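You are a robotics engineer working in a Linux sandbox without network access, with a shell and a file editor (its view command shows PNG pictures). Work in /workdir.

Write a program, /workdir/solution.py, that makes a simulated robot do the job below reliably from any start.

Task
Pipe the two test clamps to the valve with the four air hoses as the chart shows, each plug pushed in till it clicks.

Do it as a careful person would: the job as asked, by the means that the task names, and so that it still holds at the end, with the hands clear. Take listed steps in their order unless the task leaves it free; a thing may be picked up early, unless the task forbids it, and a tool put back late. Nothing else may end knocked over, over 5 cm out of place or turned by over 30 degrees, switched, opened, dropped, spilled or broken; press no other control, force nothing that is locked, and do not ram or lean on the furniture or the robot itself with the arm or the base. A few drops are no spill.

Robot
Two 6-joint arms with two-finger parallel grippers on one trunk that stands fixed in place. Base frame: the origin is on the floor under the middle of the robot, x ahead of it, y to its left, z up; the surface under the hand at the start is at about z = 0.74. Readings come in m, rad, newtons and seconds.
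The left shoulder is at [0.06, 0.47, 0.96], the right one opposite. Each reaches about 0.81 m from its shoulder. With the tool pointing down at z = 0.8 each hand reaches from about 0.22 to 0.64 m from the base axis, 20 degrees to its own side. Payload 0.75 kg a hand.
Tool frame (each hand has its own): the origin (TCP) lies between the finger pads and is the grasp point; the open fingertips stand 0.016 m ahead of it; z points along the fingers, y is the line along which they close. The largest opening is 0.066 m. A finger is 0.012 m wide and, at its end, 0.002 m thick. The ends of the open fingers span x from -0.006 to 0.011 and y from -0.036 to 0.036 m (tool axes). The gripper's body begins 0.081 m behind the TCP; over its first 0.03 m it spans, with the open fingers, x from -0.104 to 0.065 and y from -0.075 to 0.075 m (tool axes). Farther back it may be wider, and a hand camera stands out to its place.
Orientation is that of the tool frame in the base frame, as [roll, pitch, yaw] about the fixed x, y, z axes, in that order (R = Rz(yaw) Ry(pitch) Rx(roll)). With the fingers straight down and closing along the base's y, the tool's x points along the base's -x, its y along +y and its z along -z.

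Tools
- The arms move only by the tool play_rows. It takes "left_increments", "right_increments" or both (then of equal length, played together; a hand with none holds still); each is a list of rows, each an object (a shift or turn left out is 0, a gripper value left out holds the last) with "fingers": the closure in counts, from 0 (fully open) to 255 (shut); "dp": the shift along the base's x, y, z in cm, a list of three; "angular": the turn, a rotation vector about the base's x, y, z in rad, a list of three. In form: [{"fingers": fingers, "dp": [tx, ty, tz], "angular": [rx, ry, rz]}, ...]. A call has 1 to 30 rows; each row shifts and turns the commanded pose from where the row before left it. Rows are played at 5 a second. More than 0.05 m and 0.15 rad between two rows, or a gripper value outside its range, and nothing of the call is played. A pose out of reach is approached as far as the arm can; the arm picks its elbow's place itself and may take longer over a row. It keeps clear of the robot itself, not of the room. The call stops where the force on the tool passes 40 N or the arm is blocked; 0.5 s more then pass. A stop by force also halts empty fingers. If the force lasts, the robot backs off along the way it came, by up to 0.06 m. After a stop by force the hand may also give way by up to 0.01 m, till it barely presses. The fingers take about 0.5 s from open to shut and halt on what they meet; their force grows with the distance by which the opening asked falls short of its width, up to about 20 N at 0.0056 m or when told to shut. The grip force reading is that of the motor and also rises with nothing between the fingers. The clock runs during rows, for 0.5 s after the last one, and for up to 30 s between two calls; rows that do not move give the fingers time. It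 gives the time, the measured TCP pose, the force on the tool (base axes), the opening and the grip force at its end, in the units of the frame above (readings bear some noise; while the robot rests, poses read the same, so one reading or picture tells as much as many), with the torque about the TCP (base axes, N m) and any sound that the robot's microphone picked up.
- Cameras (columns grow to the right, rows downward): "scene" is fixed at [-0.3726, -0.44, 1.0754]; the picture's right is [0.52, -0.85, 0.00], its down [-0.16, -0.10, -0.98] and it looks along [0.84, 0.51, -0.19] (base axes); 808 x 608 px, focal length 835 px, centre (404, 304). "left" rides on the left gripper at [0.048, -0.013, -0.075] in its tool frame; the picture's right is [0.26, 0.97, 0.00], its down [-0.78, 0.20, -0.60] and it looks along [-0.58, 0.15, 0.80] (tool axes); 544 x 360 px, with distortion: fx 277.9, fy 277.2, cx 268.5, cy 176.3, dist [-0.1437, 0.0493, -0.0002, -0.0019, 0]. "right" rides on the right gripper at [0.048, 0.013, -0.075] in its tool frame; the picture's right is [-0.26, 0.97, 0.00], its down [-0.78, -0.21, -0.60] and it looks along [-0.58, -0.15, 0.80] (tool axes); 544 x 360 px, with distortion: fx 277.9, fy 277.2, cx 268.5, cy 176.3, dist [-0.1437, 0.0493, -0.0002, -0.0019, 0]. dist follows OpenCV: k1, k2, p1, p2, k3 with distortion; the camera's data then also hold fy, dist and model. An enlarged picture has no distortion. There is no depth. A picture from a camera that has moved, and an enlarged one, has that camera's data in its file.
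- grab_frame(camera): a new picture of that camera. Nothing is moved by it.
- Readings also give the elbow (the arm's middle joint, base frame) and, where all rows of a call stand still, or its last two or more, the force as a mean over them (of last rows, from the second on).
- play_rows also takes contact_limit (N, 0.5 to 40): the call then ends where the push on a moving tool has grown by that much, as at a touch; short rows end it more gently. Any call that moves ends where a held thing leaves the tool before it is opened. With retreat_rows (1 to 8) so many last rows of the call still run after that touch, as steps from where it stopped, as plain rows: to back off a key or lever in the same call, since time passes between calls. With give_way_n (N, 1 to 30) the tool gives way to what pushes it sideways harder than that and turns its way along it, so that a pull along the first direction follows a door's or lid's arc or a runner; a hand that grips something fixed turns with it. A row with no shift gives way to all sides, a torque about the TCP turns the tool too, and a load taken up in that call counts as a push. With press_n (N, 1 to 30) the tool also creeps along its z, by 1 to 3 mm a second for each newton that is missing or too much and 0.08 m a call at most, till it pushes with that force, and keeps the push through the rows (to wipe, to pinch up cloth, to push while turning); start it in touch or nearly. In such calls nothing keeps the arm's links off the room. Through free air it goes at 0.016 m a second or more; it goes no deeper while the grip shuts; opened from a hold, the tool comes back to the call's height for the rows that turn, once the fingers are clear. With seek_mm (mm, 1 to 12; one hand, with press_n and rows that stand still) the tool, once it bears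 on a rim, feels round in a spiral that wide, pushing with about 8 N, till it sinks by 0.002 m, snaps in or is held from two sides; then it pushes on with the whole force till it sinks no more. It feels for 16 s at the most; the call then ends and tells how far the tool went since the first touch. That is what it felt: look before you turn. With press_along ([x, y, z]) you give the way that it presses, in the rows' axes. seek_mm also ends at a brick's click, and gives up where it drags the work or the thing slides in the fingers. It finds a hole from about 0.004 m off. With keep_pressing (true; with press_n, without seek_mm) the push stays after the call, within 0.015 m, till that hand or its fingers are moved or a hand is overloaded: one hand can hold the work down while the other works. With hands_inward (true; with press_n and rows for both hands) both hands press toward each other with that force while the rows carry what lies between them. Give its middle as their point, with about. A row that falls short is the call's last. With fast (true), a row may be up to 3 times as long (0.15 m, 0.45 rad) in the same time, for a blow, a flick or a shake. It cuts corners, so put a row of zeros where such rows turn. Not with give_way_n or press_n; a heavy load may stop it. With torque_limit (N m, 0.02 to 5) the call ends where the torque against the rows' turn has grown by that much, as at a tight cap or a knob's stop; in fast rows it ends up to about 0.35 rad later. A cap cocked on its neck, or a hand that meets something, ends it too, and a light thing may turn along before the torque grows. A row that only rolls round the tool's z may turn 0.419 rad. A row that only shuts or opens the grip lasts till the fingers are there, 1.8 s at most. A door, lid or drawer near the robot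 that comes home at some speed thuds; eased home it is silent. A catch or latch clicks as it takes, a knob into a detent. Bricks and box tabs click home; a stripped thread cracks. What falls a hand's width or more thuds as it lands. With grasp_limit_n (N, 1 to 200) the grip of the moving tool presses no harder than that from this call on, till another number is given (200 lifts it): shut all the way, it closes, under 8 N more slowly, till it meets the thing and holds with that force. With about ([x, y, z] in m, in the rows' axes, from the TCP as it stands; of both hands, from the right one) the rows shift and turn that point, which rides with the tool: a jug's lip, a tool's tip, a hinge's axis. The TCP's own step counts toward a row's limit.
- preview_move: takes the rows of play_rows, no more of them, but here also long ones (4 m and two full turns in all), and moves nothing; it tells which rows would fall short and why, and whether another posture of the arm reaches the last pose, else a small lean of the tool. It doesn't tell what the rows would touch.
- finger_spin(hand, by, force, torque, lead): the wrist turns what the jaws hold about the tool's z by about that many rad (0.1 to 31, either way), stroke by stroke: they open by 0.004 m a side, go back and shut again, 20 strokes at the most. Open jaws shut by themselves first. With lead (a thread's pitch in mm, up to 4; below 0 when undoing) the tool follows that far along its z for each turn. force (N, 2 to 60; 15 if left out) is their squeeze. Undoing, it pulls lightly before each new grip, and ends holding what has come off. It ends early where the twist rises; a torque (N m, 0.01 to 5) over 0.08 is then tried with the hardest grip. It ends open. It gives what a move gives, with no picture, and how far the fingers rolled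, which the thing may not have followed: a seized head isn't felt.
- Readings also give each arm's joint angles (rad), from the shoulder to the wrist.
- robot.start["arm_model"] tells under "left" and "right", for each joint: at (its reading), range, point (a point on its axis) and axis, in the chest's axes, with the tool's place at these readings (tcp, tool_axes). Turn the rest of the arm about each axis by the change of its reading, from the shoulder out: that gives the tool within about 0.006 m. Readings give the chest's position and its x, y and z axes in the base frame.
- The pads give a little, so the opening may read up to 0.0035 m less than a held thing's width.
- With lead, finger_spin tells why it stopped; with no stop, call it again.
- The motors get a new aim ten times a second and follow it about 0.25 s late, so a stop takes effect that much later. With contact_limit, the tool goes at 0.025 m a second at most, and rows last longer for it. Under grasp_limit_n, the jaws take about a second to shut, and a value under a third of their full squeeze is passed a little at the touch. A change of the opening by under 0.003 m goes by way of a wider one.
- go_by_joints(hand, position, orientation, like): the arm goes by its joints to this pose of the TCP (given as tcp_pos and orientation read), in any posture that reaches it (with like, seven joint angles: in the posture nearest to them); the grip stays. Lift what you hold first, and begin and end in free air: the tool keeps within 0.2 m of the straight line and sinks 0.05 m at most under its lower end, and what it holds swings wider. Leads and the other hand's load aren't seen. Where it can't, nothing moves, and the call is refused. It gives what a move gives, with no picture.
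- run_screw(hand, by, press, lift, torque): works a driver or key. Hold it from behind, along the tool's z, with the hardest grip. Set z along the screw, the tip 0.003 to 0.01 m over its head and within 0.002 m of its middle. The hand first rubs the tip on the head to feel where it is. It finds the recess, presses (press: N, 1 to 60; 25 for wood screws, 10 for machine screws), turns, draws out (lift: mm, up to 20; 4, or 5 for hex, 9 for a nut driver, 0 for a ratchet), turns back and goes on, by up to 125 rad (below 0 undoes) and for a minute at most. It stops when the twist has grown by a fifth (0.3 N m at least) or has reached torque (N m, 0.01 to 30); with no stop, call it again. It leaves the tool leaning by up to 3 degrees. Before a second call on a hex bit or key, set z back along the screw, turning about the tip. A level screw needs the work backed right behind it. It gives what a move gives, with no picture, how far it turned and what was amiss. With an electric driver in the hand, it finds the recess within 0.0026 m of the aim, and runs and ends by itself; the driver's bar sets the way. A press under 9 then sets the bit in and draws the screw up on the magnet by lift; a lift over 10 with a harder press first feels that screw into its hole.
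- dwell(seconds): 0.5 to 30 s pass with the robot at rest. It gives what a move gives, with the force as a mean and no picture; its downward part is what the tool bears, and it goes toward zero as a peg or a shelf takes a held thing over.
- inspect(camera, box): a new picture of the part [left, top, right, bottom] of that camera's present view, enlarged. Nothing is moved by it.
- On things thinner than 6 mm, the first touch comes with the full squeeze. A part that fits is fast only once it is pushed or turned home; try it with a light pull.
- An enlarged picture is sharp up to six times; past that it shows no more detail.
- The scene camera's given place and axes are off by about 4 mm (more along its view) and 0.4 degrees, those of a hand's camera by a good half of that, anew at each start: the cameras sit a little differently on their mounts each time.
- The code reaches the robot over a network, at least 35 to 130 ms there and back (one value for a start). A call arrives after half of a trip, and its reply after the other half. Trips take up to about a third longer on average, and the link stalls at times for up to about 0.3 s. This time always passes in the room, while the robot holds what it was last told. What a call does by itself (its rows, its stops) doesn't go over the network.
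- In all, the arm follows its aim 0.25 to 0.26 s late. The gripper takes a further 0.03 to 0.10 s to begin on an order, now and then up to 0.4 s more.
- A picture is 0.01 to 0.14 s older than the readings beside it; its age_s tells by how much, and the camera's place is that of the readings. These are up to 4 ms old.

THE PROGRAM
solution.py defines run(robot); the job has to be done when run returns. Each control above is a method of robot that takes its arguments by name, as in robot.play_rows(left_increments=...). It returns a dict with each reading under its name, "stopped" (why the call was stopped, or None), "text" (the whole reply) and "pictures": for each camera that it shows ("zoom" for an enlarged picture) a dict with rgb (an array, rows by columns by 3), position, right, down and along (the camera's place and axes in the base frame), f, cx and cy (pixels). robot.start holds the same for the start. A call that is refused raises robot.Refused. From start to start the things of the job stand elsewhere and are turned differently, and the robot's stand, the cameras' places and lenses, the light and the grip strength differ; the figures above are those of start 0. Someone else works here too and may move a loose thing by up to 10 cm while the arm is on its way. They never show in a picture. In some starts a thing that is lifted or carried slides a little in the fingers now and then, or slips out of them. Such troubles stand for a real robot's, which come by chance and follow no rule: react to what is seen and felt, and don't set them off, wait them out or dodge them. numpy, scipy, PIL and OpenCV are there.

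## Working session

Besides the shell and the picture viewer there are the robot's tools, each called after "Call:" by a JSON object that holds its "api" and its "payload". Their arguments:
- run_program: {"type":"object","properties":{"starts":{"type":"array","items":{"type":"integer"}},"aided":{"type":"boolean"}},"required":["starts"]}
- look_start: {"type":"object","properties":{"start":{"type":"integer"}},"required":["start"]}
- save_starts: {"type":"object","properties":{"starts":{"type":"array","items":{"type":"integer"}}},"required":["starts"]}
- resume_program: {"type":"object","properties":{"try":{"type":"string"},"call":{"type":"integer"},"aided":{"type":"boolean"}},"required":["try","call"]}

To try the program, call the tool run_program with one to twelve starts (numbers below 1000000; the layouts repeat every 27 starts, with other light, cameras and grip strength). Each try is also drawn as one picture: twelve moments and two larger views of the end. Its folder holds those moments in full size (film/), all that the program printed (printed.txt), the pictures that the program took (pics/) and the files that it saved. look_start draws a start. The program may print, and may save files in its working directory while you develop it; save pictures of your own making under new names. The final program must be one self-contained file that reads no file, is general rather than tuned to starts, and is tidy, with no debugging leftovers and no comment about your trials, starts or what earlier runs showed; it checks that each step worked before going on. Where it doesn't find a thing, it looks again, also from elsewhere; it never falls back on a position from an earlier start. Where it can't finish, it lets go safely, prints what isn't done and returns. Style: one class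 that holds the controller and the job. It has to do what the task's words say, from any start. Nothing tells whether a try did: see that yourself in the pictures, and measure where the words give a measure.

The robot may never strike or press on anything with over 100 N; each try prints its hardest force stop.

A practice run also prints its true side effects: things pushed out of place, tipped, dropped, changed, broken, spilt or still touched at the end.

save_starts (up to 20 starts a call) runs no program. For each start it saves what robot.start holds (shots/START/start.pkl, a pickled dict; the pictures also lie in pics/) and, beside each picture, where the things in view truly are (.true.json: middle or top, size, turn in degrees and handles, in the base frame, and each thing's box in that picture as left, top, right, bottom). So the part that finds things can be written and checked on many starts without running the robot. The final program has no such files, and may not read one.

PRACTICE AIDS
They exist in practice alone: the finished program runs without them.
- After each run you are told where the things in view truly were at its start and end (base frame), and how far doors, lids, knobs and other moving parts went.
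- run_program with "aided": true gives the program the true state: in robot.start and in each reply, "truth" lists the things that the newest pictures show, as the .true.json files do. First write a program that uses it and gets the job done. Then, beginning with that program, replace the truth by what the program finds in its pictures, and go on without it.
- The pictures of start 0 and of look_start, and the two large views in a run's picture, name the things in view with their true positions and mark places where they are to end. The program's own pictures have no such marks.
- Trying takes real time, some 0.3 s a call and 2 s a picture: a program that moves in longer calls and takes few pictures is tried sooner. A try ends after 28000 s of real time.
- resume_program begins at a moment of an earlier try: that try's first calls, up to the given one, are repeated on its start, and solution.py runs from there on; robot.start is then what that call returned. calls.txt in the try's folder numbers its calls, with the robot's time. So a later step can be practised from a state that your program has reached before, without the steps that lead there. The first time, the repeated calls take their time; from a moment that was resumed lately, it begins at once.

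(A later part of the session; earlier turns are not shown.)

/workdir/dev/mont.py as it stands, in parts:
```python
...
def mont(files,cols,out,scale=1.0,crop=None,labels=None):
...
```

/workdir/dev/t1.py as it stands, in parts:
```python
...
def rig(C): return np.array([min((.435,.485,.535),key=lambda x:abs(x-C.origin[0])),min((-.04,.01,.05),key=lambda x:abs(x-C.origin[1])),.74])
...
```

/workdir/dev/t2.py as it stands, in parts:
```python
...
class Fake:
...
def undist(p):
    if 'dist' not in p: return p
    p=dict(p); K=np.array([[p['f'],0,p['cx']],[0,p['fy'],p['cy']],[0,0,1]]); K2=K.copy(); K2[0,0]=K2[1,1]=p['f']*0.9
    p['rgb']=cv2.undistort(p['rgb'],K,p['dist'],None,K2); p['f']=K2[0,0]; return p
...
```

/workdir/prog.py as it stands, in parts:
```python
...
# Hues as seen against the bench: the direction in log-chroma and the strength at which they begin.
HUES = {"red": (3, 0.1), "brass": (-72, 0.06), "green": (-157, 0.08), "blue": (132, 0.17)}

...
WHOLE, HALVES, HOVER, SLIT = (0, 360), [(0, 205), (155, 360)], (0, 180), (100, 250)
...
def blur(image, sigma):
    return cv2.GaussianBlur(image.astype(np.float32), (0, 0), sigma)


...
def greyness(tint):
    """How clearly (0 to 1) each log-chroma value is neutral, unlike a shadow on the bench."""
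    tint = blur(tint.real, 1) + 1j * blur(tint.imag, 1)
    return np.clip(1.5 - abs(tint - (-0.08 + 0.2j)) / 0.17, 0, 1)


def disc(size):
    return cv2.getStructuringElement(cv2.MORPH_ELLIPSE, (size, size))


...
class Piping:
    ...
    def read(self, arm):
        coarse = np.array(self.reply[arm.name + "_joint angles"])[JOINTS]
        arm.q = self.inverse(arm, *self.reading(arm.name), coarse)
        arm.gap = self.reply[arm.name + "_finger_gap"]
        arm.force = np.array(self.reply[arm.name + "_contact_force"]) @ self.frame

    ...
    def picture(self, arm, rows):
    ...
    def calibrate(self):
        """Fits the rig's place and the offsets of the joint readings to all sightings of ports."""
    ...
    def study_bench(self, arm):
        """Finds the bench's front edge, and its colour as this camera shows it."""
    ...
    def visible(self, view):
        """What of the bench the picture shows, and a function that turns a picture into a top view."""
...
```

```bash
cd /workdir && sed -n 330,900p prog.py
```

```text
        path = [self.pose(arm)]
        for goal in goals:
            way = self.unwound(arm, goal) - path[-1]
            count = int(max(length(way[:3]) / pace, abs(way[3:]).max() / 7)) + 1
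            path += list(np.linspace(path[-1], path[-1] + way, count + 1)[1:])
        q = before = arm.q
        lead, aims = (arm.aim - arm.q - arm.sag) * (PLAY > 0), []
        for pose in path[1:]:
            step = self.joints(arm, pose, q) - q
            q = q + step
            lead = lead + (PLAY * np.sign(step) - lead) * np.minimum(abs(step) / 0.001, 1)
            aims.append(q + arm.sag + lead)
        self.aim(arm, aims)
        lag = arm.aim - arm.q
        sag = np.where(abs(arm.q - before) > 0.002, lag - lead, np.clip(arm.sag, lag - PLAY, lag + PLAY))
        arm.sag = arm.sag + (sag - arm.sag) * np.where(PLAY > 0, 1, 0.5)

    def set_fingers(self, arm, opening):
        self.send(arm, [{"fingers": int(round(255 * (1 - opening / FULL_OPENING)))}])

    # ---- Finding the rig ----

    def picture(self, arm, rows):
        half = (rows[1] - rows[0]) * 272 // 360
        box = [272 - half, rows[0], 272 + half, rows[1]]
        data = self.robot.inspect(camera=arm.name, box=box)["pictures"]["zoom"]
        tool = np.c_[data["right"], data["down"], data["along"]] @ arm.eye_axes.T
        tool = Rotation.from_matrix(tool).as_matrix()
        red, green, blue = np.moveaxis(np.log(blur(data["rgb"], 0.6) + 10), -1, 0)
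        return self.locate(SimpleNamespace(
            arm=arm, gap=arm.gap, q=self.inverse(arm, data["position"] - tool @ arm.eye, tool, arm.q),
            light=(red + green + blue) / 3, tint=red - green + 1j * (blue - green) - arm.bench,
            lens=np.array([[data["f"], 0, data["cx"]], [0, data["f"], data["cy"]], [0, 0, 1]])))

    def locate(self, view):
        view.tcp, view.tool = self.hand(view.arm, view.q)
        view.place, view.axes = view.tcp + view.tool @ view.arm.eye, view.tool @ view.arm.eye_axes
        return view

    @staticmethod
    def brass_spots(view):
        """The pixels at the middle of all brass things of about a port's size."""
        brass = ndimage.binary_fill_holes(shade(view.tint, "brass") > 0.3)
        _, _, stats, pixels = cv2.connectedComponentsWithStats(brass.astype(np.uint8))
        distance = length(unproject(view, pixels, ROW[0, 2]) - view.place)
        size = np.sqrt(stats[:, cv2.CC_STAT_AREA]) * distance / view.lens[0, 0]
        return pixels[(size > 0.004) & (size < 0.022) & (distance < 0.8)]

    def match_row(self, view):
        """Picks out the row of ports by its spacing."""
        pixels = self.brass_spots(view)
        spots, row = unproject(view, pixels, ROW[0, 2]) @ [1, 1j, 0], ROW @ [1, 1j, 0]
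        best, match = 5.2, None
        for first, second, (a, b) in product(spots, spots, combinations(row, 2)):
            scale = (second - first) / (b - a)
            if abs(scale - 1) < 0.4:
                misses = abs(first + scale * (row[:, None] - a) - spots) / 0.012
                score = np.maximum(1 - misses.min(1) ** 2, 0).sum()
                if score > best:
                    hit = misses.min(1) < 1
                    best, match = score, (view, ROW[hit], pixels[misses.argmin(1)[hit]])
        return match

    def match_near(self, view):
        """Pairs each port with the brass spot where it is expected."""
        pixels = self.brass_spots(view)
        misses = length(unproject(view, pixels, ROW[0, 2]) - ROW[:, None])
        hit = (misses < 0.02).sum(1) == 1
        return (view, ROW[hit], pixels[misses[hit].argmin(1)]) if hit.any() else None

    def calibrate(self):
        """Fits the rig's place and the offsets of the joint readings to all sightings of ports."""
        def misfit(x):
            self.origin, self.frame = x[:3].copy(), turn([0, 0, x[3]])
            for arm, offset in zip(self.arms, x[4:].reshape(2, 6)):
                arm.offset = offset.copy()
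            misses = [(project(self.locate(view), places) - pixels).ravel() / view.lens[0, 0] / 0.008
                      for view, places, pixels in self.sightings]
            return np.concatenate(misses + [x[4:] / 0.03, [(x[2] - BENCH_HEIGHT) / 0.002]])

        yaw = np.radians(heading_of(self.frame[:, 0]))
        start = np.r_[self.origin, yaw, self.arms[0].offset, self.arms[1].offset]
        misfit(least_squares(misfit, start, loss="soft_l1", f_scale=2, x_scale=0.02).x)

    def study_bench(self, arm):
        """Finds the bench's front edge, and its colour as this camera shows it."""
        view = self.picture(arm, WHOLE)
        seen, flat = self.visible(view)
        light = np.ma.median(np.ma.array(flat(view.light), mask=~seen), axis=1)
        x = GRID[:, 0, 0]
        level = np.ma.median(light[(x > -0.15) & (x < -0.03)])
        self.edge = x[np.ma.filled(light < level - 0.25, False) & (x < -0.15)].max(initial=self.edge)
        if level < np.log(240):
            seen &= GRID[..., 0] > self.edge
            arm.bench += np.median(flat(view.tint.real)[seen]) + 1j * np.median(flat(view.tint.imag)[seen])

    def find_rig(self):
        for arm in self.arms:
            self.set_fingers(arm, FULL_OPENING)
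            for tilt in (0, -8, 8, -16, 16):
                self.move(arm, (ROW_VIEW + [0, 0, 0, 0, tilt, 0]) * arm.mirror)
                match = self.match_row(self.picture(arm, WHOLE))
                if match:
                    break
            else:
                raise RuntimeError(f"the {arm.name} camera does not find the ports")
            self.sightings.append(match)
            self.calibrate()
            for pose in PORT_VIEWS:
                self.move(arm, pose * arm.mirror)
                match = self.match_near(self.picture(arm, WHOLE))
                if match:
                    self.sightings.append(match)
                    self.calibrate()
            self.move(arm, WATCH * arm.mirror, pace=0.035)
            self.study_bench(arm)

    # ---- Finding the hoses ----

    def visible(self, view):
        """What of the bench the picture shows, and a function that turns a picture into a top view."""
        pixels = project(view, GRID).astype(np.float32)

        def flat(image):
            return cv2.remap(image.astype(np.float32), pixels, None, cv2.INTER_LINEAR)

        seen = (flat(np.ones(view.light.shape)) > 0.99) & (GRID[..., 0] > self.edge)
        ray = GRID[seen] - view.place
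        clear = past_fingers(view, ray, 0.003) & (length(ray) < 0.73)
        for height in (0.005, 0.025, 0.045, 0.075, 0.1, 0.135):
            if height < view.place[2]:
                clear &= sample(self.heights, view.place + ray * (view.place[2] - height) / -ray[:, 2:]) < height
        seen[seen] = clear
        return seen, flat

    def top_view(self, view):
        """What of the bench the picture shows, and a mask of each material on it."""
        seen, flat = self.visible(view)
        masks = {name: solid(seen & (flat(shade(view.tint, name)) > 0.3), 3) for name in HUES}
        coloured = ndimage.binary_dilation(np.any(list(masks.values()), axis=0))
        light = flat(view.light)
        around = cv2.morphologyEx(light * seen, cv2.MORPH_CLOSE, disc(33))
        masks["black"] = solid(seen & ~coloured & (around - light > 0.5) & (flat(greyness(view.tint)) > 0.5), 7)
        return seen, masks

    def find_plugs(self, masks, colour):
        """Sleeves of this colour with brass at one end."""
        sleeves = blur(masks[colour], 4.5)
        peaks = (sleeves > 0.62) & (sleeves == cv2.dilate(sleeves, np.ones((21, 21))))
        headings = np.arange(-180, 180, 4)
        axes = np.stack([along(headings), along(headings + 90)], 1)
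        nudges = np.array(list(product(range(-6, 7, 2), repeat=2))) / 1000
        plugs = []
        for peak in GRID[peaks][:, :2]:
            def share(image, lengths, widths):
                points = np.array(list(product(lengths, widths))) / 1000 @ axes
                return sample(image, peak + nudges[:, None, None] + points).mean(-1)

            sleeve = share(masks[colour], (-9, -5, 0, 5, 9), (-5, -2, 2, 5))
            brass = share(masks["brass"], (13, 16, 19, 22, 25, 28), (-2, 0, 2))
            flanks = share(masks[colour], (-18, -8, 0, 8), (-10, 10))
            score = sleeve + brass - flanks / 2
            best = np.unravel_index(score.argmax(), score.shape)
            if sleeve[best] > 0.55 and brass[best] > 0.25:
                plugs.append(SimpleNamespace(colour=colour, place=np.r_[peak + nudges[best[0]], SLEEVE_RADIUS],
                                             heading=headings[best[1]], radius=SLEEVE_RADIUS, score=score[best]))
        return sorted(plugs, key=lambda plug: -plug.score)

    def scene(self, views, colour):
        """The loose plugs and straight bits of one hose, and the clutter around them."""
        known = np.zeros(GRID.shape[:2], bool)
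        own, others, plugs = known.copy(), known.copy(), []
        for view in views:
            seen, masks = self.top_view(view)
            for plug in self.find_plugs(masks, colour):
                if all(length(plug.place - other.place) > 0.02 for other in plugs):
                    plugs.append(plug)
            own |= masks[colour] & ~known
            for name in masks.keys() - {colour}:
                others |= masks[name] & ~known
            known |= seen
        bits, points = [], GRID[own][:, :2]
        tree = cKDTree(points)
        for seed in points[np.unique(np.rint(points / 0.012), axis=0, return_index=True)[1]]:
            centre = points[tree.query_ball_point(seed, 0.012)].mean(0)
            near = points[tree.query_ball_point(centre, 0.012)]
            if len(near) > 60 and all(length(centre - plug.place[:2]) > 0.032 for plug in plugs):
                spread, directions = np.linalg.eigh(np.cov(near.T))
                if spread[0] < 0.003 ** 2 and spread[1] > 0.0055 ** 2:
                    bits.append(SimpleNamespace(place=np.r_[near.mean(0), HOSE_RADIUS],
                                                heading=heading_of(directions[:, 1]), radius=HOSE_RADIUS))
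        return SimpleNamespace(colour=colour, plugs=plugs, bits=bits, things=own | others, others=others)

    def overview(self, arm, colour, attempt):
        """Looks down on this arm's half of the bench, and on the other half if a plug is missing."""
        views, loose = [], 2 - len(self.ports_fitted(colour))
        for each in sorted(self.arms, key=lambda each: each is not arm):
            watch = (WATCH + ELSEWHERE[attempt // 2 % len(ELSEWHERE)]) * each.mirror
            if length(self.pose(each)[:3] - watch[:3]) > 0.02:
                self.move(each, watch, pace=0.035)
            views += [self.picture(each, rows) for rows in HALVES]
            scene = self.scene(views, colour)
            if len(scene.plugs) >= loose:
                break
        scene.plugs = sorted(scene.plugs, key=lambda plug: -plug.score)[:loose]
        return scene

    def ports_fitted(self, colour):
        return [PORTS[port] for fitted, port in self.fitted if fitted == colour]

    def loose_end(self, arm, scene):
        """The end of the hose that is to go in next: of two, the one farther from the arm."""
        ends = list(scene.plugs)
        known = self.ports_fitted(scene.colour) + [plug.place for plug in ends]
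        if len(known) < 2 and scene.bits:
            start = known[0] if known else np.array([0, arm.side, 0])
            ends.append(max(scene.bits, key=lambda bit: length(bit.place - start)))
        if not ends:
            raise RuntimeError(f"the {scene.colour} hose is not in view")
        return min(ends, key=lambda end: arm.side * end.place[1])

    @staticmethod
    def material_maps(view, colour):
        if colour == "black":
            sleeve = np.clip((np.percentile(view.light, 90) - view.light - 0.4) / 1.0, 0, 1)
            sleeve = sleeve * greyness(view.tint)
        else:
            sleeve = shade(view.tint, colour)
        return {"sleeve": sleeve, "brass": shade(view.tint, "brass")}

    def measure_lying(self, view, plug):
        """Refines the place and heading of a plug from close by."""
        sight = plug.place - view.place
        directions = np.array([[1, 0, 0], [0, 1, 0], sight / length(sight)])

        def parts(x):
            return plug_parts(plug.place + x[:3] @ directions, np.r_[along(x[3]), 0])

        x = fit_outline(view, self.material_maps(view, plug.colour), np.ones(view.light.shape), parts,
                        np.array([0, 0, 0, plug.heading]), np.array([0.003, 0.003, 0.004, 5]), (0.002, 0.0007))
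        plug.place, plug.heading = plug.place + x[:3] @ directions, x[3]

    # ---- Picking up and towing ----

    def grips(self, arm, scene, spots, to_insert):
        """All ways for this arm to take hold at these spots, the best first."""
        if to_insert:
            ways = np.array(list(product([0], [TILT], [0, -8, 8, -15, 15])))
        else:
            ways = np.array(list(product([0, 180], [0, TILT], [0, -10, 10, -20, 20])))
        grips = []
        for spot in spots:
            forward, sideways = along(spot.heading), along(spot.heading + 90)
            beyond = np.arange(0.003, 0.0135, 0.001)
            offsets = np.multiply.outer([1, -1], spot.radius + beyond)[..., None, None] * sideways
            taken = sample(scene.things, spot.place[:2] + offsets + np.linspace(-0.008, 0.008, 9)[:, None] * forward)
            room = np.where(taken.mean(-1) > 0.2, beyond, beyond[-1]).min(-1)
            fingers = spot.radius + np.clip(room / 2 - 0.001, 0.0015, 0.005)
            crowding = np.clip((0.009 - room) / 0.006, 0, 1).sum() * 3
            shunned = 2 * sum(length(spot.place[:2] - bad[:2]) < 0.025 for bad in self.bad_spots)

            poses = np.c_[np.zeros((len(ways), 3)), ways + [spot.heading, 0, 0]]
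            axes = tool_axes(poses)
            height = spot.place[2] - spot.radius + (abs(axes[:, 2]) @ [0.006, fingers.mean(), FINGERTIP])
            depth = (spot.place[2] - height - 0.002 * axes[:, 2, 0]) / axes[:, 2, 2]
            poses[:, :3] = spot.place - 0.002 * axes[:, :, 0] - depth[:, None] * axes[:, :, 2]
            poses[:, :2] += sideways * (fingers[0] - fingers[1]) / 2
            possible = (self.overreach(arm, poses) < 0) & ~self.collides(poses) & ~self.collides(drawn_back(poses, 0.05))
            costs = crowding + shunned + (ways[:, 2] / 15) ** 2 + (spot.radius == HOSE_RADIUS) * (1 + ways[:, 1] / 40)
            grips += [SimpleNamespace(arm=arm, spot=spot, pose=pose, opening=fingers.sum(), cost=cost, to_insert=to_insert)
                      for pose, cost in zip(poses[possible], costs[possible])]
        return sorted(grips, key=lambda grip: grip.cost)

    def look_closely(self, grip, colour):
        """The grip as it has to be, seen from just above it."""
        view = self.picture(grip.arm, HOVER)
        scene = self.scene([view], colour)
        spots = scene.plugs if grip.spot.radius == SLEEVE_RADIUS else scene.bits
        spots = [spot for spot in spots if length(spot.place - grip.spot.place) < 0.04]
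        if grip.spot.radius == SLEEVE_RADIUS:
            for plug in spots:
                self.measure_lying(view, plug)
        grips = [other for other in self.grips(grip.arm, scene, spots, grip.to_insert)
                 if abs(wrap(other.pose[3] - grip.pose[3])) < 60]
        if not grips:
            raise RuntimeError(f"no hold on the {colour} hose where it was seen")
        return min(grips, key=lambda other: other.cost + length(other.spot.place - grip.spot.place) / 0.01
                   + length(other.pose[4:] - grip.pose[4:]) / 8)

    def take(self, grip, colour):
        """Comes down over the spot till the fingertips touch the bench, and shuts the fingers."""
        arm = grip.arm
        self.bad_spots.append(grip.spot.place)
        self.move(arm, drawn_back(grip.pose, 0.13), pace=0.035)
        self.set_fingers(arm, 0.027)
        for _ in range(3):
            self.move(arm, drawn_back(grip.pose, 0.05))
            planned, grip = grip, self.look_closely(grip, colour)
            if length(grip.pose[:3] - planned.pose[:3]) < 0.014 and abs(wrap(grip.pose[3:] - planned.pose[3:])).max() < 12:
                break
        self.set_fingers(arm, grip.opening)
        for distance in (0.036, 0.027, 0.019, 0.012, 0.006, 0.001, -0.003, -0.006, -0.009):
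            self.move(arm, drawn_back(grip.pose, distance))
            if distance < 0 and self.pose(arm)[2] > grip.pose[2] + distance + 0.0035:
                break
        self.set_fingers(arm, 0)
        arm.taken_from = self.pose(arm)
        self.check_hold(arm, grip.spot.radius)
        self.move(arm, drawn_back(arm.taken_from, 0.04))
        self.check_hold(arm, grip.spot.radius)
        self.bad_spots.pop()
        return grip

    @staticmethod
    def check_hold(arm, radius):
        if not -0.0035 < arm.gap - 2 * radius < 0.001:
            raise RuntimeError(f"the {arm.name} fingers do not hold what they should")

    @staticmethod
    def over_bench(pose):
        """The nearest pose in which a hand can turn freely in front of the rig."""
        return np.r_[min(pose[0], -0.09), pose[1], max(pose[2], 0.065), pose[3:]]

    def let_go(self, arm):
        self.set_fingers(arm, max(arm.gap, 0.004) + 0.01)
        arm.taken_from = None
        self.move(arm, drawn_back(self.pose(arm), 0.03))
        self.move(arm, drawn_back(self.pose(arm), 0.1))
        self.set_fingers(arm, FULL_OPENING)

    def plan_tow(self, arm, scene, end):
        """The grip and goal that leave the end of the hose best placed for the arm that fits it."""
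        goals = np.array(list(product(np.arange(-0.09, self.edge + 0.035, -0.02), np.arange(-0.15, 0.57, 0.02) * arm.side)))
        clearance = cv2.distanceTransform((~scene.others).astype(np.uint8), cv2.DIST_L2, 5) / 1000
        anchors = self.ports_fitted(scene.colour)
        spots = [spot for spot in scene.plugs + scene.bits if length(spot.place - end.place) > 0.035]
        best = (np.inf, None, None)
        for each in self.arms:
            for grip in self.grips(each, scene, spots, False):
                to_end = (end.place - grip.spot.place)[:2]
                trail = length(to_end)
                beyond = length(end.place[:2] - goals) - trail
                heading = heading_of(end.place[:2] - goals)
                landing = goals + trail * along(heading)
                picks = np.c_[landing, np.full(len(goals), 0.016), heading, np.tile([TILT, 0], (len(goals), 1))]
                flip = 180 * (along(grip.pose[3]) @ to_end < 0)
                drops = np.c_[goals, np.full(len(goals), grip.pose[2] + 0.004), heading + flip,
                              np.tile([grip.pose[4], 0], (len(goals), 1))]
                rest = max(HOSE_LENGTH - trail - 0.06, 0) if not anchors else 0
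                cost = (grip.cost + (each is not arm) + 3 * length(goals - grip.spot.place[:2])
                        + 100 * np.maximum(self.overreach(arm, picks) + 0.04, 0)
                        + 100 * np.maximum(landing[:, 0] + 0.08, 0) + 100 * np.maximum(self.edge + 0.035 - landing[:, 0], 0)
                        + 100 * np.maximum(0.035 - sample(clearance, landing), 0)
                        + 50 * np.maximum(0.04 - sample(clearance, goals), 0)
                        + 8 * min(rest, trail))
                possible = (beyond > 0.04) & (self.overreach(each, drops) < 0)
                for anchor in anchors:
                    possible &= length(goals - anchor[:2]) < max(HOSE_LENGTH - trail - 0.08, length(grip.spot.place - anchor))
                choice = np.where(possible, cost, np.inf).argmin()
                if possible[choice] and cost[choice] < best[0]:
                    best = (cost[choice], grip, drops[choice])
        if best[1] is None:
            raise RuntimeError(f"the {scene.colour} hose offers no hold")
        return best[1:]

    def tow(self, arm, scene, end):
        """Drags the hose so that its end trails to a free place within the arm's reach."""
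        grip, goal = self.plan_tow(arm, scene, end)
        arm = self.take(grip, scene.colour).arm
        back = np.r_[0.06 * along(heading_of(end.place - goal[:3])), 0]
        self.move(arm, self.over_bench(self.pose(arm)), self.over_bench(shifted(goal, back)), goal)
        self.let_go(arm)

    # ---- Plugging in ----

    def measure_held(self, arm, colour, hold, port):
        """Where the plug is in the fingers ([x, y, z, tilt, skew]) and where the port is."""
        view = self.picture(arm, SLIT)
        maps = self.material_maps(view, colour)
        pixels = np.stack(np.meshgrid(*map(np.arange, view.light.shape[::-1])), -1)
        weight = np.ones(view.light.shape)

        def parts(x):
            axis = view.tool @ [-np.cos(np.radians(x[3])), np.radians(x[4]), np.sin(np.radians(x[3]))]
            return plug_parts(view.tcp + view.tool @ x[:3], axis) + port_parts(x[5:])

        spread = np.array([0.003, 0.001, 0.002, 3, 1, 0.003, 0.003, 0.003])
        x = fit_outline(view, maps, weight, parts, np.r_[hold, port], spread, (0.002, 0.001, 0.0005))
        return x[:5], x[5:]

    @staticmethod
    def in_line(hold, port, roll, distance):
        """The pose that has the plug on the port's axis with its tip this far before the port."""
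        pose = np.array([0, 0, 0, 0, hold[3], roll], float)
        axis = [-np.cos(np.radians(hold[3])), np.radians(hold[4]), np.sin(np.radians(hold[3]))]
        pose[:3] = port - [distance, 0, 0] - tool_axes(pose) @ (hold[:3] + NOSE * np.array(axis))
        return pose

    def line_up(self, arm, colour, hold, port, roll):
        for distance in (0.022, 0.017, 0.012, 0.008, 0.005, 0.003):
            self.move(arm, self.in_line(hold, port, roll, distance))
            if distance in (0.022, 0.012, 0.005):
                hold, port = self.measure_held(arm, colour, hold, port)
        return hold, port

    def push(self, arm, mouth):
        """Pushes along the port's axis, without sagging, till the plug clicks."""
        free, short, step = arm.force[0], 0, 0.002
        for _ in range(40):
            before = self.pose(arm)
            J = self.forward(arm, arm.q)[2]
            inwards = self.frame[:, 0]
            effort = inwards @ J[:3] / STIFFNESS
            shift = self.frame @ np.r_[step - short, mouth[1:3] - before[1:3]]
            self.aim(arm, [arm.aim + np.linalg.solve(J, np.r_[shift, 0, 0, 0]) + short * effort / (inwards @ J[:3] @ effort)])
            if "snap" in self.reply["text"]:
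                return True
            depth = self.pose(arm)[0] - mouth[0]
            short = np.clip(step - (self.pose(arm)[0] - before[0]), 0, step)
            if free - arm.force[0] > (10 if depth < 0.003 else 26) or depth > 0.017:
                break
        return False

    def pull(self, arm, force):
        """Leaves the hand pulling with this force; gives how far it came back."""
        before = self.pose(arm)[0]
        effort = self.frame[:, 0] @ self.forward(arm, arm.q)[2][:3] / STIFFNESS
        self.aim(arm, list(np.linspace(arm.aim, arm.q + arm.sag - force * effort, 4)[1:]))
        return before - self.pose(arm)[0]

    def plug_in(self, arm, colour, name):
        hold, port = np.array([0.002, 0, 0.009, TILT, 0]), PORTS[name]
        rolls = -arm.side * np.arange(0, 31, 5)
        roll = next((r for r in rolls if self.overreach(arm, self.in_line(hold, port, r, -0.03)) < 0), rolls[-1])
        self.move(arm, self.over_bench(self.pose(arm)), self.over_bench(self.in_line(hold, port, roll, 0.06)),
                  self.in_line(hold, port, roll, 0.04))
        for _ in range(3):
            self.move(arm, self.in_line(hold, port, roll, 0.03))
            self.check_hold(arm, SLEEVE_RADIUS)
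            hold, port = self.line_up(arm, colour, hold, port, roll)
            clicked = self.push(arm, self.in_line(hold, port, roll, 0))
            self.pull(arm, 0)
            if clicked and self.pull(arm, 10) < 0.004:
                self.pull(arm, 0)
                self.fitted.append((colour, name))
                self.add_obstacle(-0.04, port[1], SLEEVE_RADIUS, port[2] + SLEEVE_RADIUS)
                self.let_go(arm)
                return
        raise RuntimeError(f"the {colour} plug does not click into {name}")

    # ---- The job ----

    def recover(self):
        """Lays back what a hand still holds and lifts both hands clear."""
        for arm in self.arms:
            if arm.taken_from is not None and arm.gap > 0.002 and self.pose(arm)[2] > 0.03:
                above = drawn_back(arm.taken_from, 0.04)
                self.move(arm, shifted(self.pose(arm), [-0.03, 0, 0]), self.over_bench(self.pose(arm)),
                          self.over_bench(above), above, drawn_back(arm.taken_from, 0.003))
            if self.pose(arm)[2] < 0.1:
                self.let_go(arm)
            self.set_fingers(arm, FULL_OPENING)

    def fetch(self, arm, colour):
        """Tows a hose over to the side of the arm that is to fit it."""
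        scene = self.overview(arm, colour, 0)
        end = self.loose_end(arm, scene)
        if end not in scene.plugs or not self.grips(arm, scene, [end], True):
            self.tow(arm, scene, end)

    def connect(self, arm, colour, port, attempt):
        scene = self.overview(arm, colour, attempt)
        end = self.loose_end(arm, scene)
        grips = self.grips(arm, scene, [end], True) if any(end is plug for plug in scene.plugs) else []
        if grips and grips[0].cost < 2.5 + attempt / 2:
            self.take(grips[0], colour)
            self.plug_in(arm, colour, port)
        else:
            self.tow(arm, scene, end)

    def attempt(self, step, *arguments):
        try:
            step(*arguments)
        except RuntimeError as setback:
            print(f"Setback: {setback}.")
            self.recover()

    def arm_for(self, colour):
        return self.arms[int(sum(PORTS[port][1] for each, port in CHART if each == colour) < 0)]

    def work(self):
        self.find_rig()
        for colour in COLOURS:
            self.attempt(self.fetch, self.arm_for(colour), colour)
        for colour, port in CHART:
            self.bad_spots = []
            for attempt in range(TRIES):
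                if (colour, port) not in self.fitted:
                    self.attempt(self.connect, self.arm_for(colour), colour, port, attempt)
        for arm in self.arms:
            self.move(arm, WATCH * arm.mirror, pace=0.035)


def run(robot):
    Piping(robot).work()
```

```bash
cd /workdir && cat dev/rec.py dev/t2.py dev/t3.py dev/mont.py dev/pm.py && cat solution.py && ls runs/011_start0 runs/011_start0/pics | head -60
```

```text
import pickle,numpy as np
class Rec:
    """records all calls"""
    def __init__(s,robot): s._r=robot; s.start=robot.start; s.Refused=robot.Refused; s.log=[]; s.n=0; s.note={}
    def __getattr__(s,k):
        f=getattr(s._r,k)
        def g(**kw):
            r=f(**kw); s.n+=1; s.log.append(dict(n=s.n,call=k,kw=kw,reply=dict(r),**s.note)); return r
        return g
    def save(s): pickle.dump(dict(start=dict(s.start),log=s.log),open('log.pkl','wb'))
import sys,time; sys.path[:0]=['/workdir','/workdir/dev']
from prog import *
import pickle
from mont import mont
np.set_printoptions(precision=1,suppress=True,linewidth=200)
class Fake:
    def inspect(s,**k): return {'pictures':{'zoom':s.p}}
def undist(p):
    if 'dist' not in p: return p
    p=dict(p); K=np.array([[p['f'],0,p['cx']],[0,p['fy'],p['cy']],[0,0,1]]); K2=K.copy(); K2[0,0]=K2[1,1]=p['f']*0.9
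    p['rgb']=cv2.undistort(p['rgb'],K,p['dist'],None,K2); p['f']=K2[0,0]; return p
BG={'blue':(255,80,0),'black':(0,0,0),'green':(0,170,0),'red':(0,0,255),'brass':(0,200,255)}
def draw(C,views):
    im=np.full(GRID.shape,150,np.uint8); known=np.zeros(GRID.shape[:2],bool)
    for v in views:
        seen,sh=C.top_view(v); f=seen&~known; im[f]=255
        for n in sh: im[f&sh[n]]=BG[n]
        known|=seen
    return im
def px(p): return (int((p[1]+.62)*1000),int((p[0]+.32)*1000))
if __name__=='__main__':
  ims=[]
  for s in (0,5,10,16,20,21):
    L=pickle.load(open(f'runs/011_start{s}/log.pkl','rb')); rb=Fake(); rb.start=L['start']; C=Piping(rb)
    def view(d):
        arm=C.arms[d['hand']=='right']; arm.q=d['q']; rb.p=undist(list(d['reply']['pictures'].values())[0]); return C.picture(arm,WHOLE)
    D=[d for d in L['log'] if 'k' in d]
    for d in D:
        if d['k']<5:
            m=(C.match_near if d['k'] else C.match_row)(view(d))
            if m: C.sightings.append(m); C.calibrate()
    for d in D:
        if d['k']==7 and d['call']=='grab_frame': v=view(d); C.study_bench(v.arm)
    V=[view(d) for d in D if d['call']=='inspect']; im=draw(C,V); t=time.time(); o=[]
    for c in COLOURS:
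        S=C.scene(V,c); o.append((c,[round(float(p.score),2) for p in S.plugs],len(S.bits)))
        for p in S.plugs: cv2.line(im,px(p.place),px(p.place[:2]+.05*along(p.heading)),(255,0,255),2)
        for p in S.bits: cv2.circle(im,px(p.place),1,(0,255,255),-1)
    print(s,["%.2f %.2f"%(a.bench.real,a.bench.imag) for a in C.arms],round(float(C.edge),3),o,round(time.time()-t,1))
    ims.append(im[::-1,::-1])
  mont(ims,2,'tmp/p1.png',0.72,None,(0,5,10,16,20,21))
import sys; sys.path[:0]=['/workdir','/workdir/dev']
from t2 import *
import t1
def load(s):
    L=pickle.load(open(f'runs/011_start{s}/log.pkl','rb')); rb=Fake(); rb.start=L['start']; C=Piping(rb)
    def view(d):
        arm=C.arms[d['hand']=='right']; arm.q=d['q']; rb.p=undist(list(d['reply']['pictures'].values())[0]); v=C.picture(arm,WHOLE); v.rgb=rb.p['rgb']; return v
    D=[d for d in L['log'] if 'k' in d]
    for d in D:
        if d['k']<5:
            m=(C.match_near if d['k'] else C.match_row)(view(d))
            if m: C.sightings.append(m); C.calibrate()
    for a in C.arms: C.balance_white(a)
    tr={tuple(t['centre']):t for d in D for t in d['reply']['truth'] if 'plug' in t['name']}
    T=[(t['name'].split()[0],np.array(t['centre'])-t1.rig(C),t['yaw']+90) for t in tr.values()]
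    return C,[view(d) for d in D if d['call']=='inspect'],T
if __name__=='__main__':
  ims=[];lab=[]
  for s in (0,10,16,20,21):
    C,V,T=load(s)
    for col,p,h in sorted(T,key=lambda t:t[0]):
        if col in('black','blue'):
            v=V[(0 if p[1]>0 else 2)+(abs(p[1])>0.2)]; u=project(v,p); im=cv2.getRectSubPix(v.rgb,(60,80),tuple(u.astype(float)))
            ims.append(cv2.resize(im[...,::-1],None,fx=3,fy=3,interpolation=cv2.INTER_NEAREST)); lab.append(s)
  mont(ims,10,'tmp/p1.png',1,None,lab)
import sys,cv2,numpy as np
def mont(files,cols,out,scale=1.0,crop=None,labels=None):
    ims=[]
    for i,f in enumerate(files):
        im=cv2.imread(f) if isinstance(f,str) else f
        if crop: im=im[crop[1]:crop[3],crop[0]:crop[2]]
        if scale!=1: im=cv2.resize(im,None,fx=scale,fy=scale,interpolation=cv2.INTER_AREA if scale<1 else cv2.INTER_CUBIC)
        im=im.copy()
        if labels: cv2.putText(im,str(labels[i]),(4,16),0,0.55,(0,255,255),2)
        ims.append(im)
    h=max(i.shape[0] for i in ims);w=max(i.shape[1] for i in ims)
    rows=(len(ims)+cols-1)//cols
    M=np.zeros((rows*h,cols*w,3),np.uint8)
    for k,im in enumerate(ims): M[(k//cols)*h:(k//cols)*h+im.shape[0],(k%cols)*w:(k%cols)*w+im.shape[1]]=im
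    cv2.imwrite(out,M)
import sys,glob,os; sys.path.insert(0,'/workdir/dev')
from mont import mont
import cv2
run=sys.argv[1]; run=sorted(glob.glob('/workdir/runs/*'))[-1] if run=='last' else '/workdir/runs/'+run
fs=sorted(glob.glob(run+'/pics/*.png'),key=lambda f:int(os.path.basename(f).split('_')[0]))[3:]
sel=eval('fs'+sys.argv[2]) if len(sys.argv)>2 and sys.argv[2].startswith('[') else [f for f in fs if os.path.basename(f).split('_')[0].lstrip('0') in sys.argv[2].split(',')]
cols=int(sys.argv[3]) if len(sys.argv)>3 else 3; w=int(sys.argv[4]) if len(sys.argv)>4 else 480
ims=[]
for f in sel:
    im=cv2.imread(f); k=min(w/im.shape[1],w*0.665/im.shape[0]); ims.append(cv2.resize(im,None,fx=k,fy=k,interpolation=cv2.INTER_AREA))
mont(ims,cols,'/workdir/tmp/p1.png',1,None,[os.path.basename(f)[:-4] for f in sel])
import sys; sys.path[:0]=['/workdir/dev','/workdir/src']
from core0 import *
from rec import Rec
np.set_printoptions(precision=1,suppress=True,linewidth=200)
def run(robot):
    rb=Rec(robot); C=Core(rb); out=open('out.txt','w')
    def P(*a): print(*a,file=out,flush=True)
    for arm in C.arms:
        m=np.array([1,arm.side,1,arm.side,1,arm.side])
        for k,pose in enumerate([(-0.22,0.10,0.29,-15,35,0),(-0.16,0.26,0.19,0,20,0),(-0.15,0.06,0.15,0,20,0),(-0.16,0.10,0.19,35,15,0),(-0.15,0.30,0.17,-50,15,0),(-0.14,0.08,0.15,-70,15,-10),(-0.14,0.40,0.13,90,10,0),(-0.09,0.20,0.50,90,-35,0)]):
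            C.move(arm,pose*m); rb.note=dict(q=arm.q.copy(),hand=arm.name,k=k); rb.grab_frame(camera=arm.name); P(arm.name,k,(C.pose(arm)-pose*m)*[1000,1000,1000,1,1,1],arm.sag*1000,C.reply['stopped'])
            if k==7:
                rb.inspect(camera=arm.name,box=[130,0,430,200]); rb.inspect(camera=arm.name,box=[100,160,400,360]) 
            rb.note={}
            if k in (2,6):
                p0=C.pose(arm)
                for split,still in ((1,0),(3,2)):
                  for d in ((.01,0,-.01),(0,.01,0),(0,0,.01),(0,0,0),(-.01,-.01,.01),(0,-.01,0),(0,0,-.01),(0,0,0)) if arm.side>0 else ():
                    g=p0+np.r_[d,0,0,0]; a=arm.q; C.move(arm,g,split=split,still=still); P('  ',split,'err',(C.pose(arm)-g)*[1000,1000,1000,1,1,1],'dq',(arm.q-a)[:3]*1000,'lag',(arm.aim-arm.q)*1000)
    rb.save()
runs/011_start0:
calls.txt
film
film.png
log.pkl
out.txt
pics
printed.txt
solution.py

runs/011_start0/pics:
000_left.json
000_left.png
000_right.json
000_right.png
000_scene.json
000_scene.png
002_left.json
002_left.png
004_left.json
004_left.png
007_left.json
007_left.png
028_left.json
028_left.png
031_left.json
031_left.png
033_left.json
033_left.png
036_left.json
036_left.png
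058_left.json
058_left.png
059_zoom.json
059_zoom.png
060_zoom.json
060_zoom.png
062_right.json
062_right.png
064_right.json
064_right.png
067_right.json
067_right.png
069_right.json
069_right.png
072_right.json
072_right.png
074_right.json
074_right.png
077_right.json
077_right.png
079_right.json
079_right.png
080_zoom.json
080_zoom.png
081_zoom.json
081_zoom.png
```

View /workdir/start0/pics/000_scene.png

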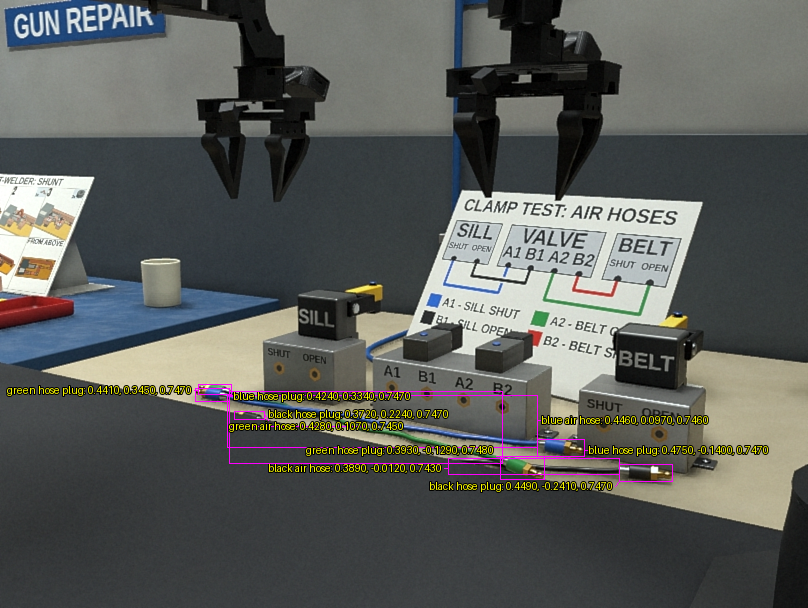

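```bash
cd /workdir && cat > dev/t4.py <<'E'
import sys; sys.path[:0]=['/workdir','/workdir/dev']
from t2 import *
import t1
def load(s):
    L=pickle.load(open(f'runs/011_start{s}/log.pkl','rb')); rb=Fake(); rb.start=L['start']; C=Piping(rb)
    def view(d):
        arm=C.arms[d['hand']=='right']; arm.q=d['q']; rb.p=undist(list(d['reply']['pictures'].values())[0]); v=C.picture(arm,WHOLE); v.rgb=rb.p['rgb']; return v
    D=[d for d in L['log'] if 'k' in d]
    for d in D:
        if d['k']<5:
            m=(C.match_near if d['k'] else C.match_row)(view(d))
            if m: C.sightings.append(m); C.calibrate()
    for d in D:
        if d['k']==7 and d['call']=='grab_frame': v=view(d); C.study_bench(v.arm)
    tr={tuple(t['centre']):t for d in D for t in d['reply']['truth'] if 'plug' in t['name']}
    T=[(t['name'].split()[0],np.array(t['centre'])-t1.rig(C),t['yaw']+90) for t in tr.values()]
    return C,[view(d) for d in D if d['call']=='inspect'],T
if __name__=='__main__':
  ims=[]
  for s in (0,10,16,20,21):
    C,V,T=load(s)
    for v in (V[0],V[2]):
        seen,flat=C.visible(v); light=flat(v.light)
        around = cv2.morphologyEx(light * seen, cv2.MORPH_CLOSE, disc(33))
        d=around-light; t=flat(blur(v.tint.real,1))+1j*flat(blur(v.tint.imag,1))
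        m=seen&(d>0.4)
        im=np.full((300,300,3),255,np.uint8)
        cv2.line(im,(150,0),(150,300),(200,200,200));cv2.line(im,(0,150),(300,150),(200,200,200))
        for tt,dd in zip(t[m],d[m]):
            c=cv2.applyColorMap(np.uint8([[np.clip((dd-0.4)/1.2,0,1)*255]]),cv2.COLORMAP_JET)[0,0]
            x,y=int(150+tt.real*200),int(150-tt.imag*200)
            if 0<=x<300 and 0<=y<300: im[y,x]=c
        cv2.circle(im,(150-16,150-40),34,(0,0,0))
        cv2.putText(im,f'{s} {v.arm.name} {v.arm.bench:.2f}',(3,15),0,.5,(0,0,0))
        ims.append(im)
  mont(ims,5,'tmp/p1.png')
E
python3 dev/t4.py
```

```text
(no output)
```

View /workdir/tmp/p1.png

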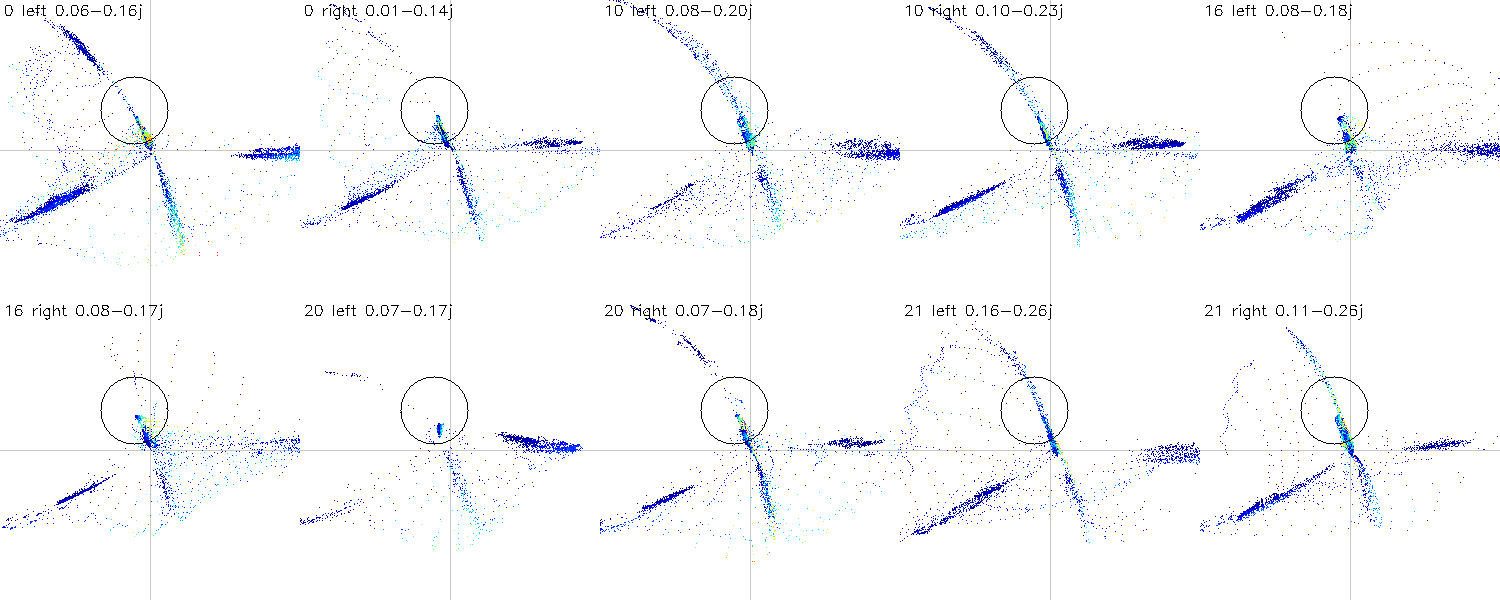

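```bash
cd /workdir && python3 - <<'E'
import re
s=open('prog.py').read()
s=s.replace('return np.clip(1.5 - abs(tint - (-0.08 + 0.2j)) / 0.17, 0, 1)','return np.clip(1.9 - abs(tint - (-0.04 + 0.12j)) / 0.09, 0, 1)')
s=s.replace('HUES = {"red": (3, 0.1)','HUES = {"red": (3, 0.18)')
open('prog.py','w').write(s)
E
python3 dev/t2.py
```

```text
0 ['0.06 -0.16', '0.01 -0.14'] -0.254 [('blue', [1.67, 1.94], 58), ('black', [2.0, 2.0], 58), ('red', [2.0, 1.94], 57), ('green', [1.83, 2.0], 52)] 3.3
5 ['0.03 -0.11', '0.04 -0.13'] -0.252 [('blue', [1.83, 1.78], 62), ('black', [2.0, 1.13], 52), ('red', [1.94, 2.0], 57), ('green', [1.78, 2.0], 61)] 3.5
10 ['0.08 -0.20', '0.10 -0.23'] -0.246 [('blue', [1.61, 1.61], 56), ('black', [1.83, 1.94], 49), ('red', [1.78, 2.0], 54), ('green', [1.67, 1.61], 59)] 2.9
16 ['0.08 -0.18', '0.08 -0.17'] -0.252 [('blue', [1.61, 1.33], 50), ('black', [1.47, 1.79], 38), ('red', [1.39, 1.33], 58), ('green', [1.67, 1.78], 52)] 3.1
20 ['0.07 -0.17', '0.07 -0.18'] -0.25 [('blue', [1.56, 1.78], 55), ('black', [1.67, 1.95], 46), ('red', [1.78, 1.94], 54), ('green', [1.61, 1.56], 51)] 3.3
21 ['0.16 -0.26', '0.11 -0.26'] -0.243 [('blue', [1.61, 1.94], 50), ('black', [1.63, 1.41], 56), ('red', [1.83, 2.0], 54), ('green', [1.78, 1.67], 57)] 3.3
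```

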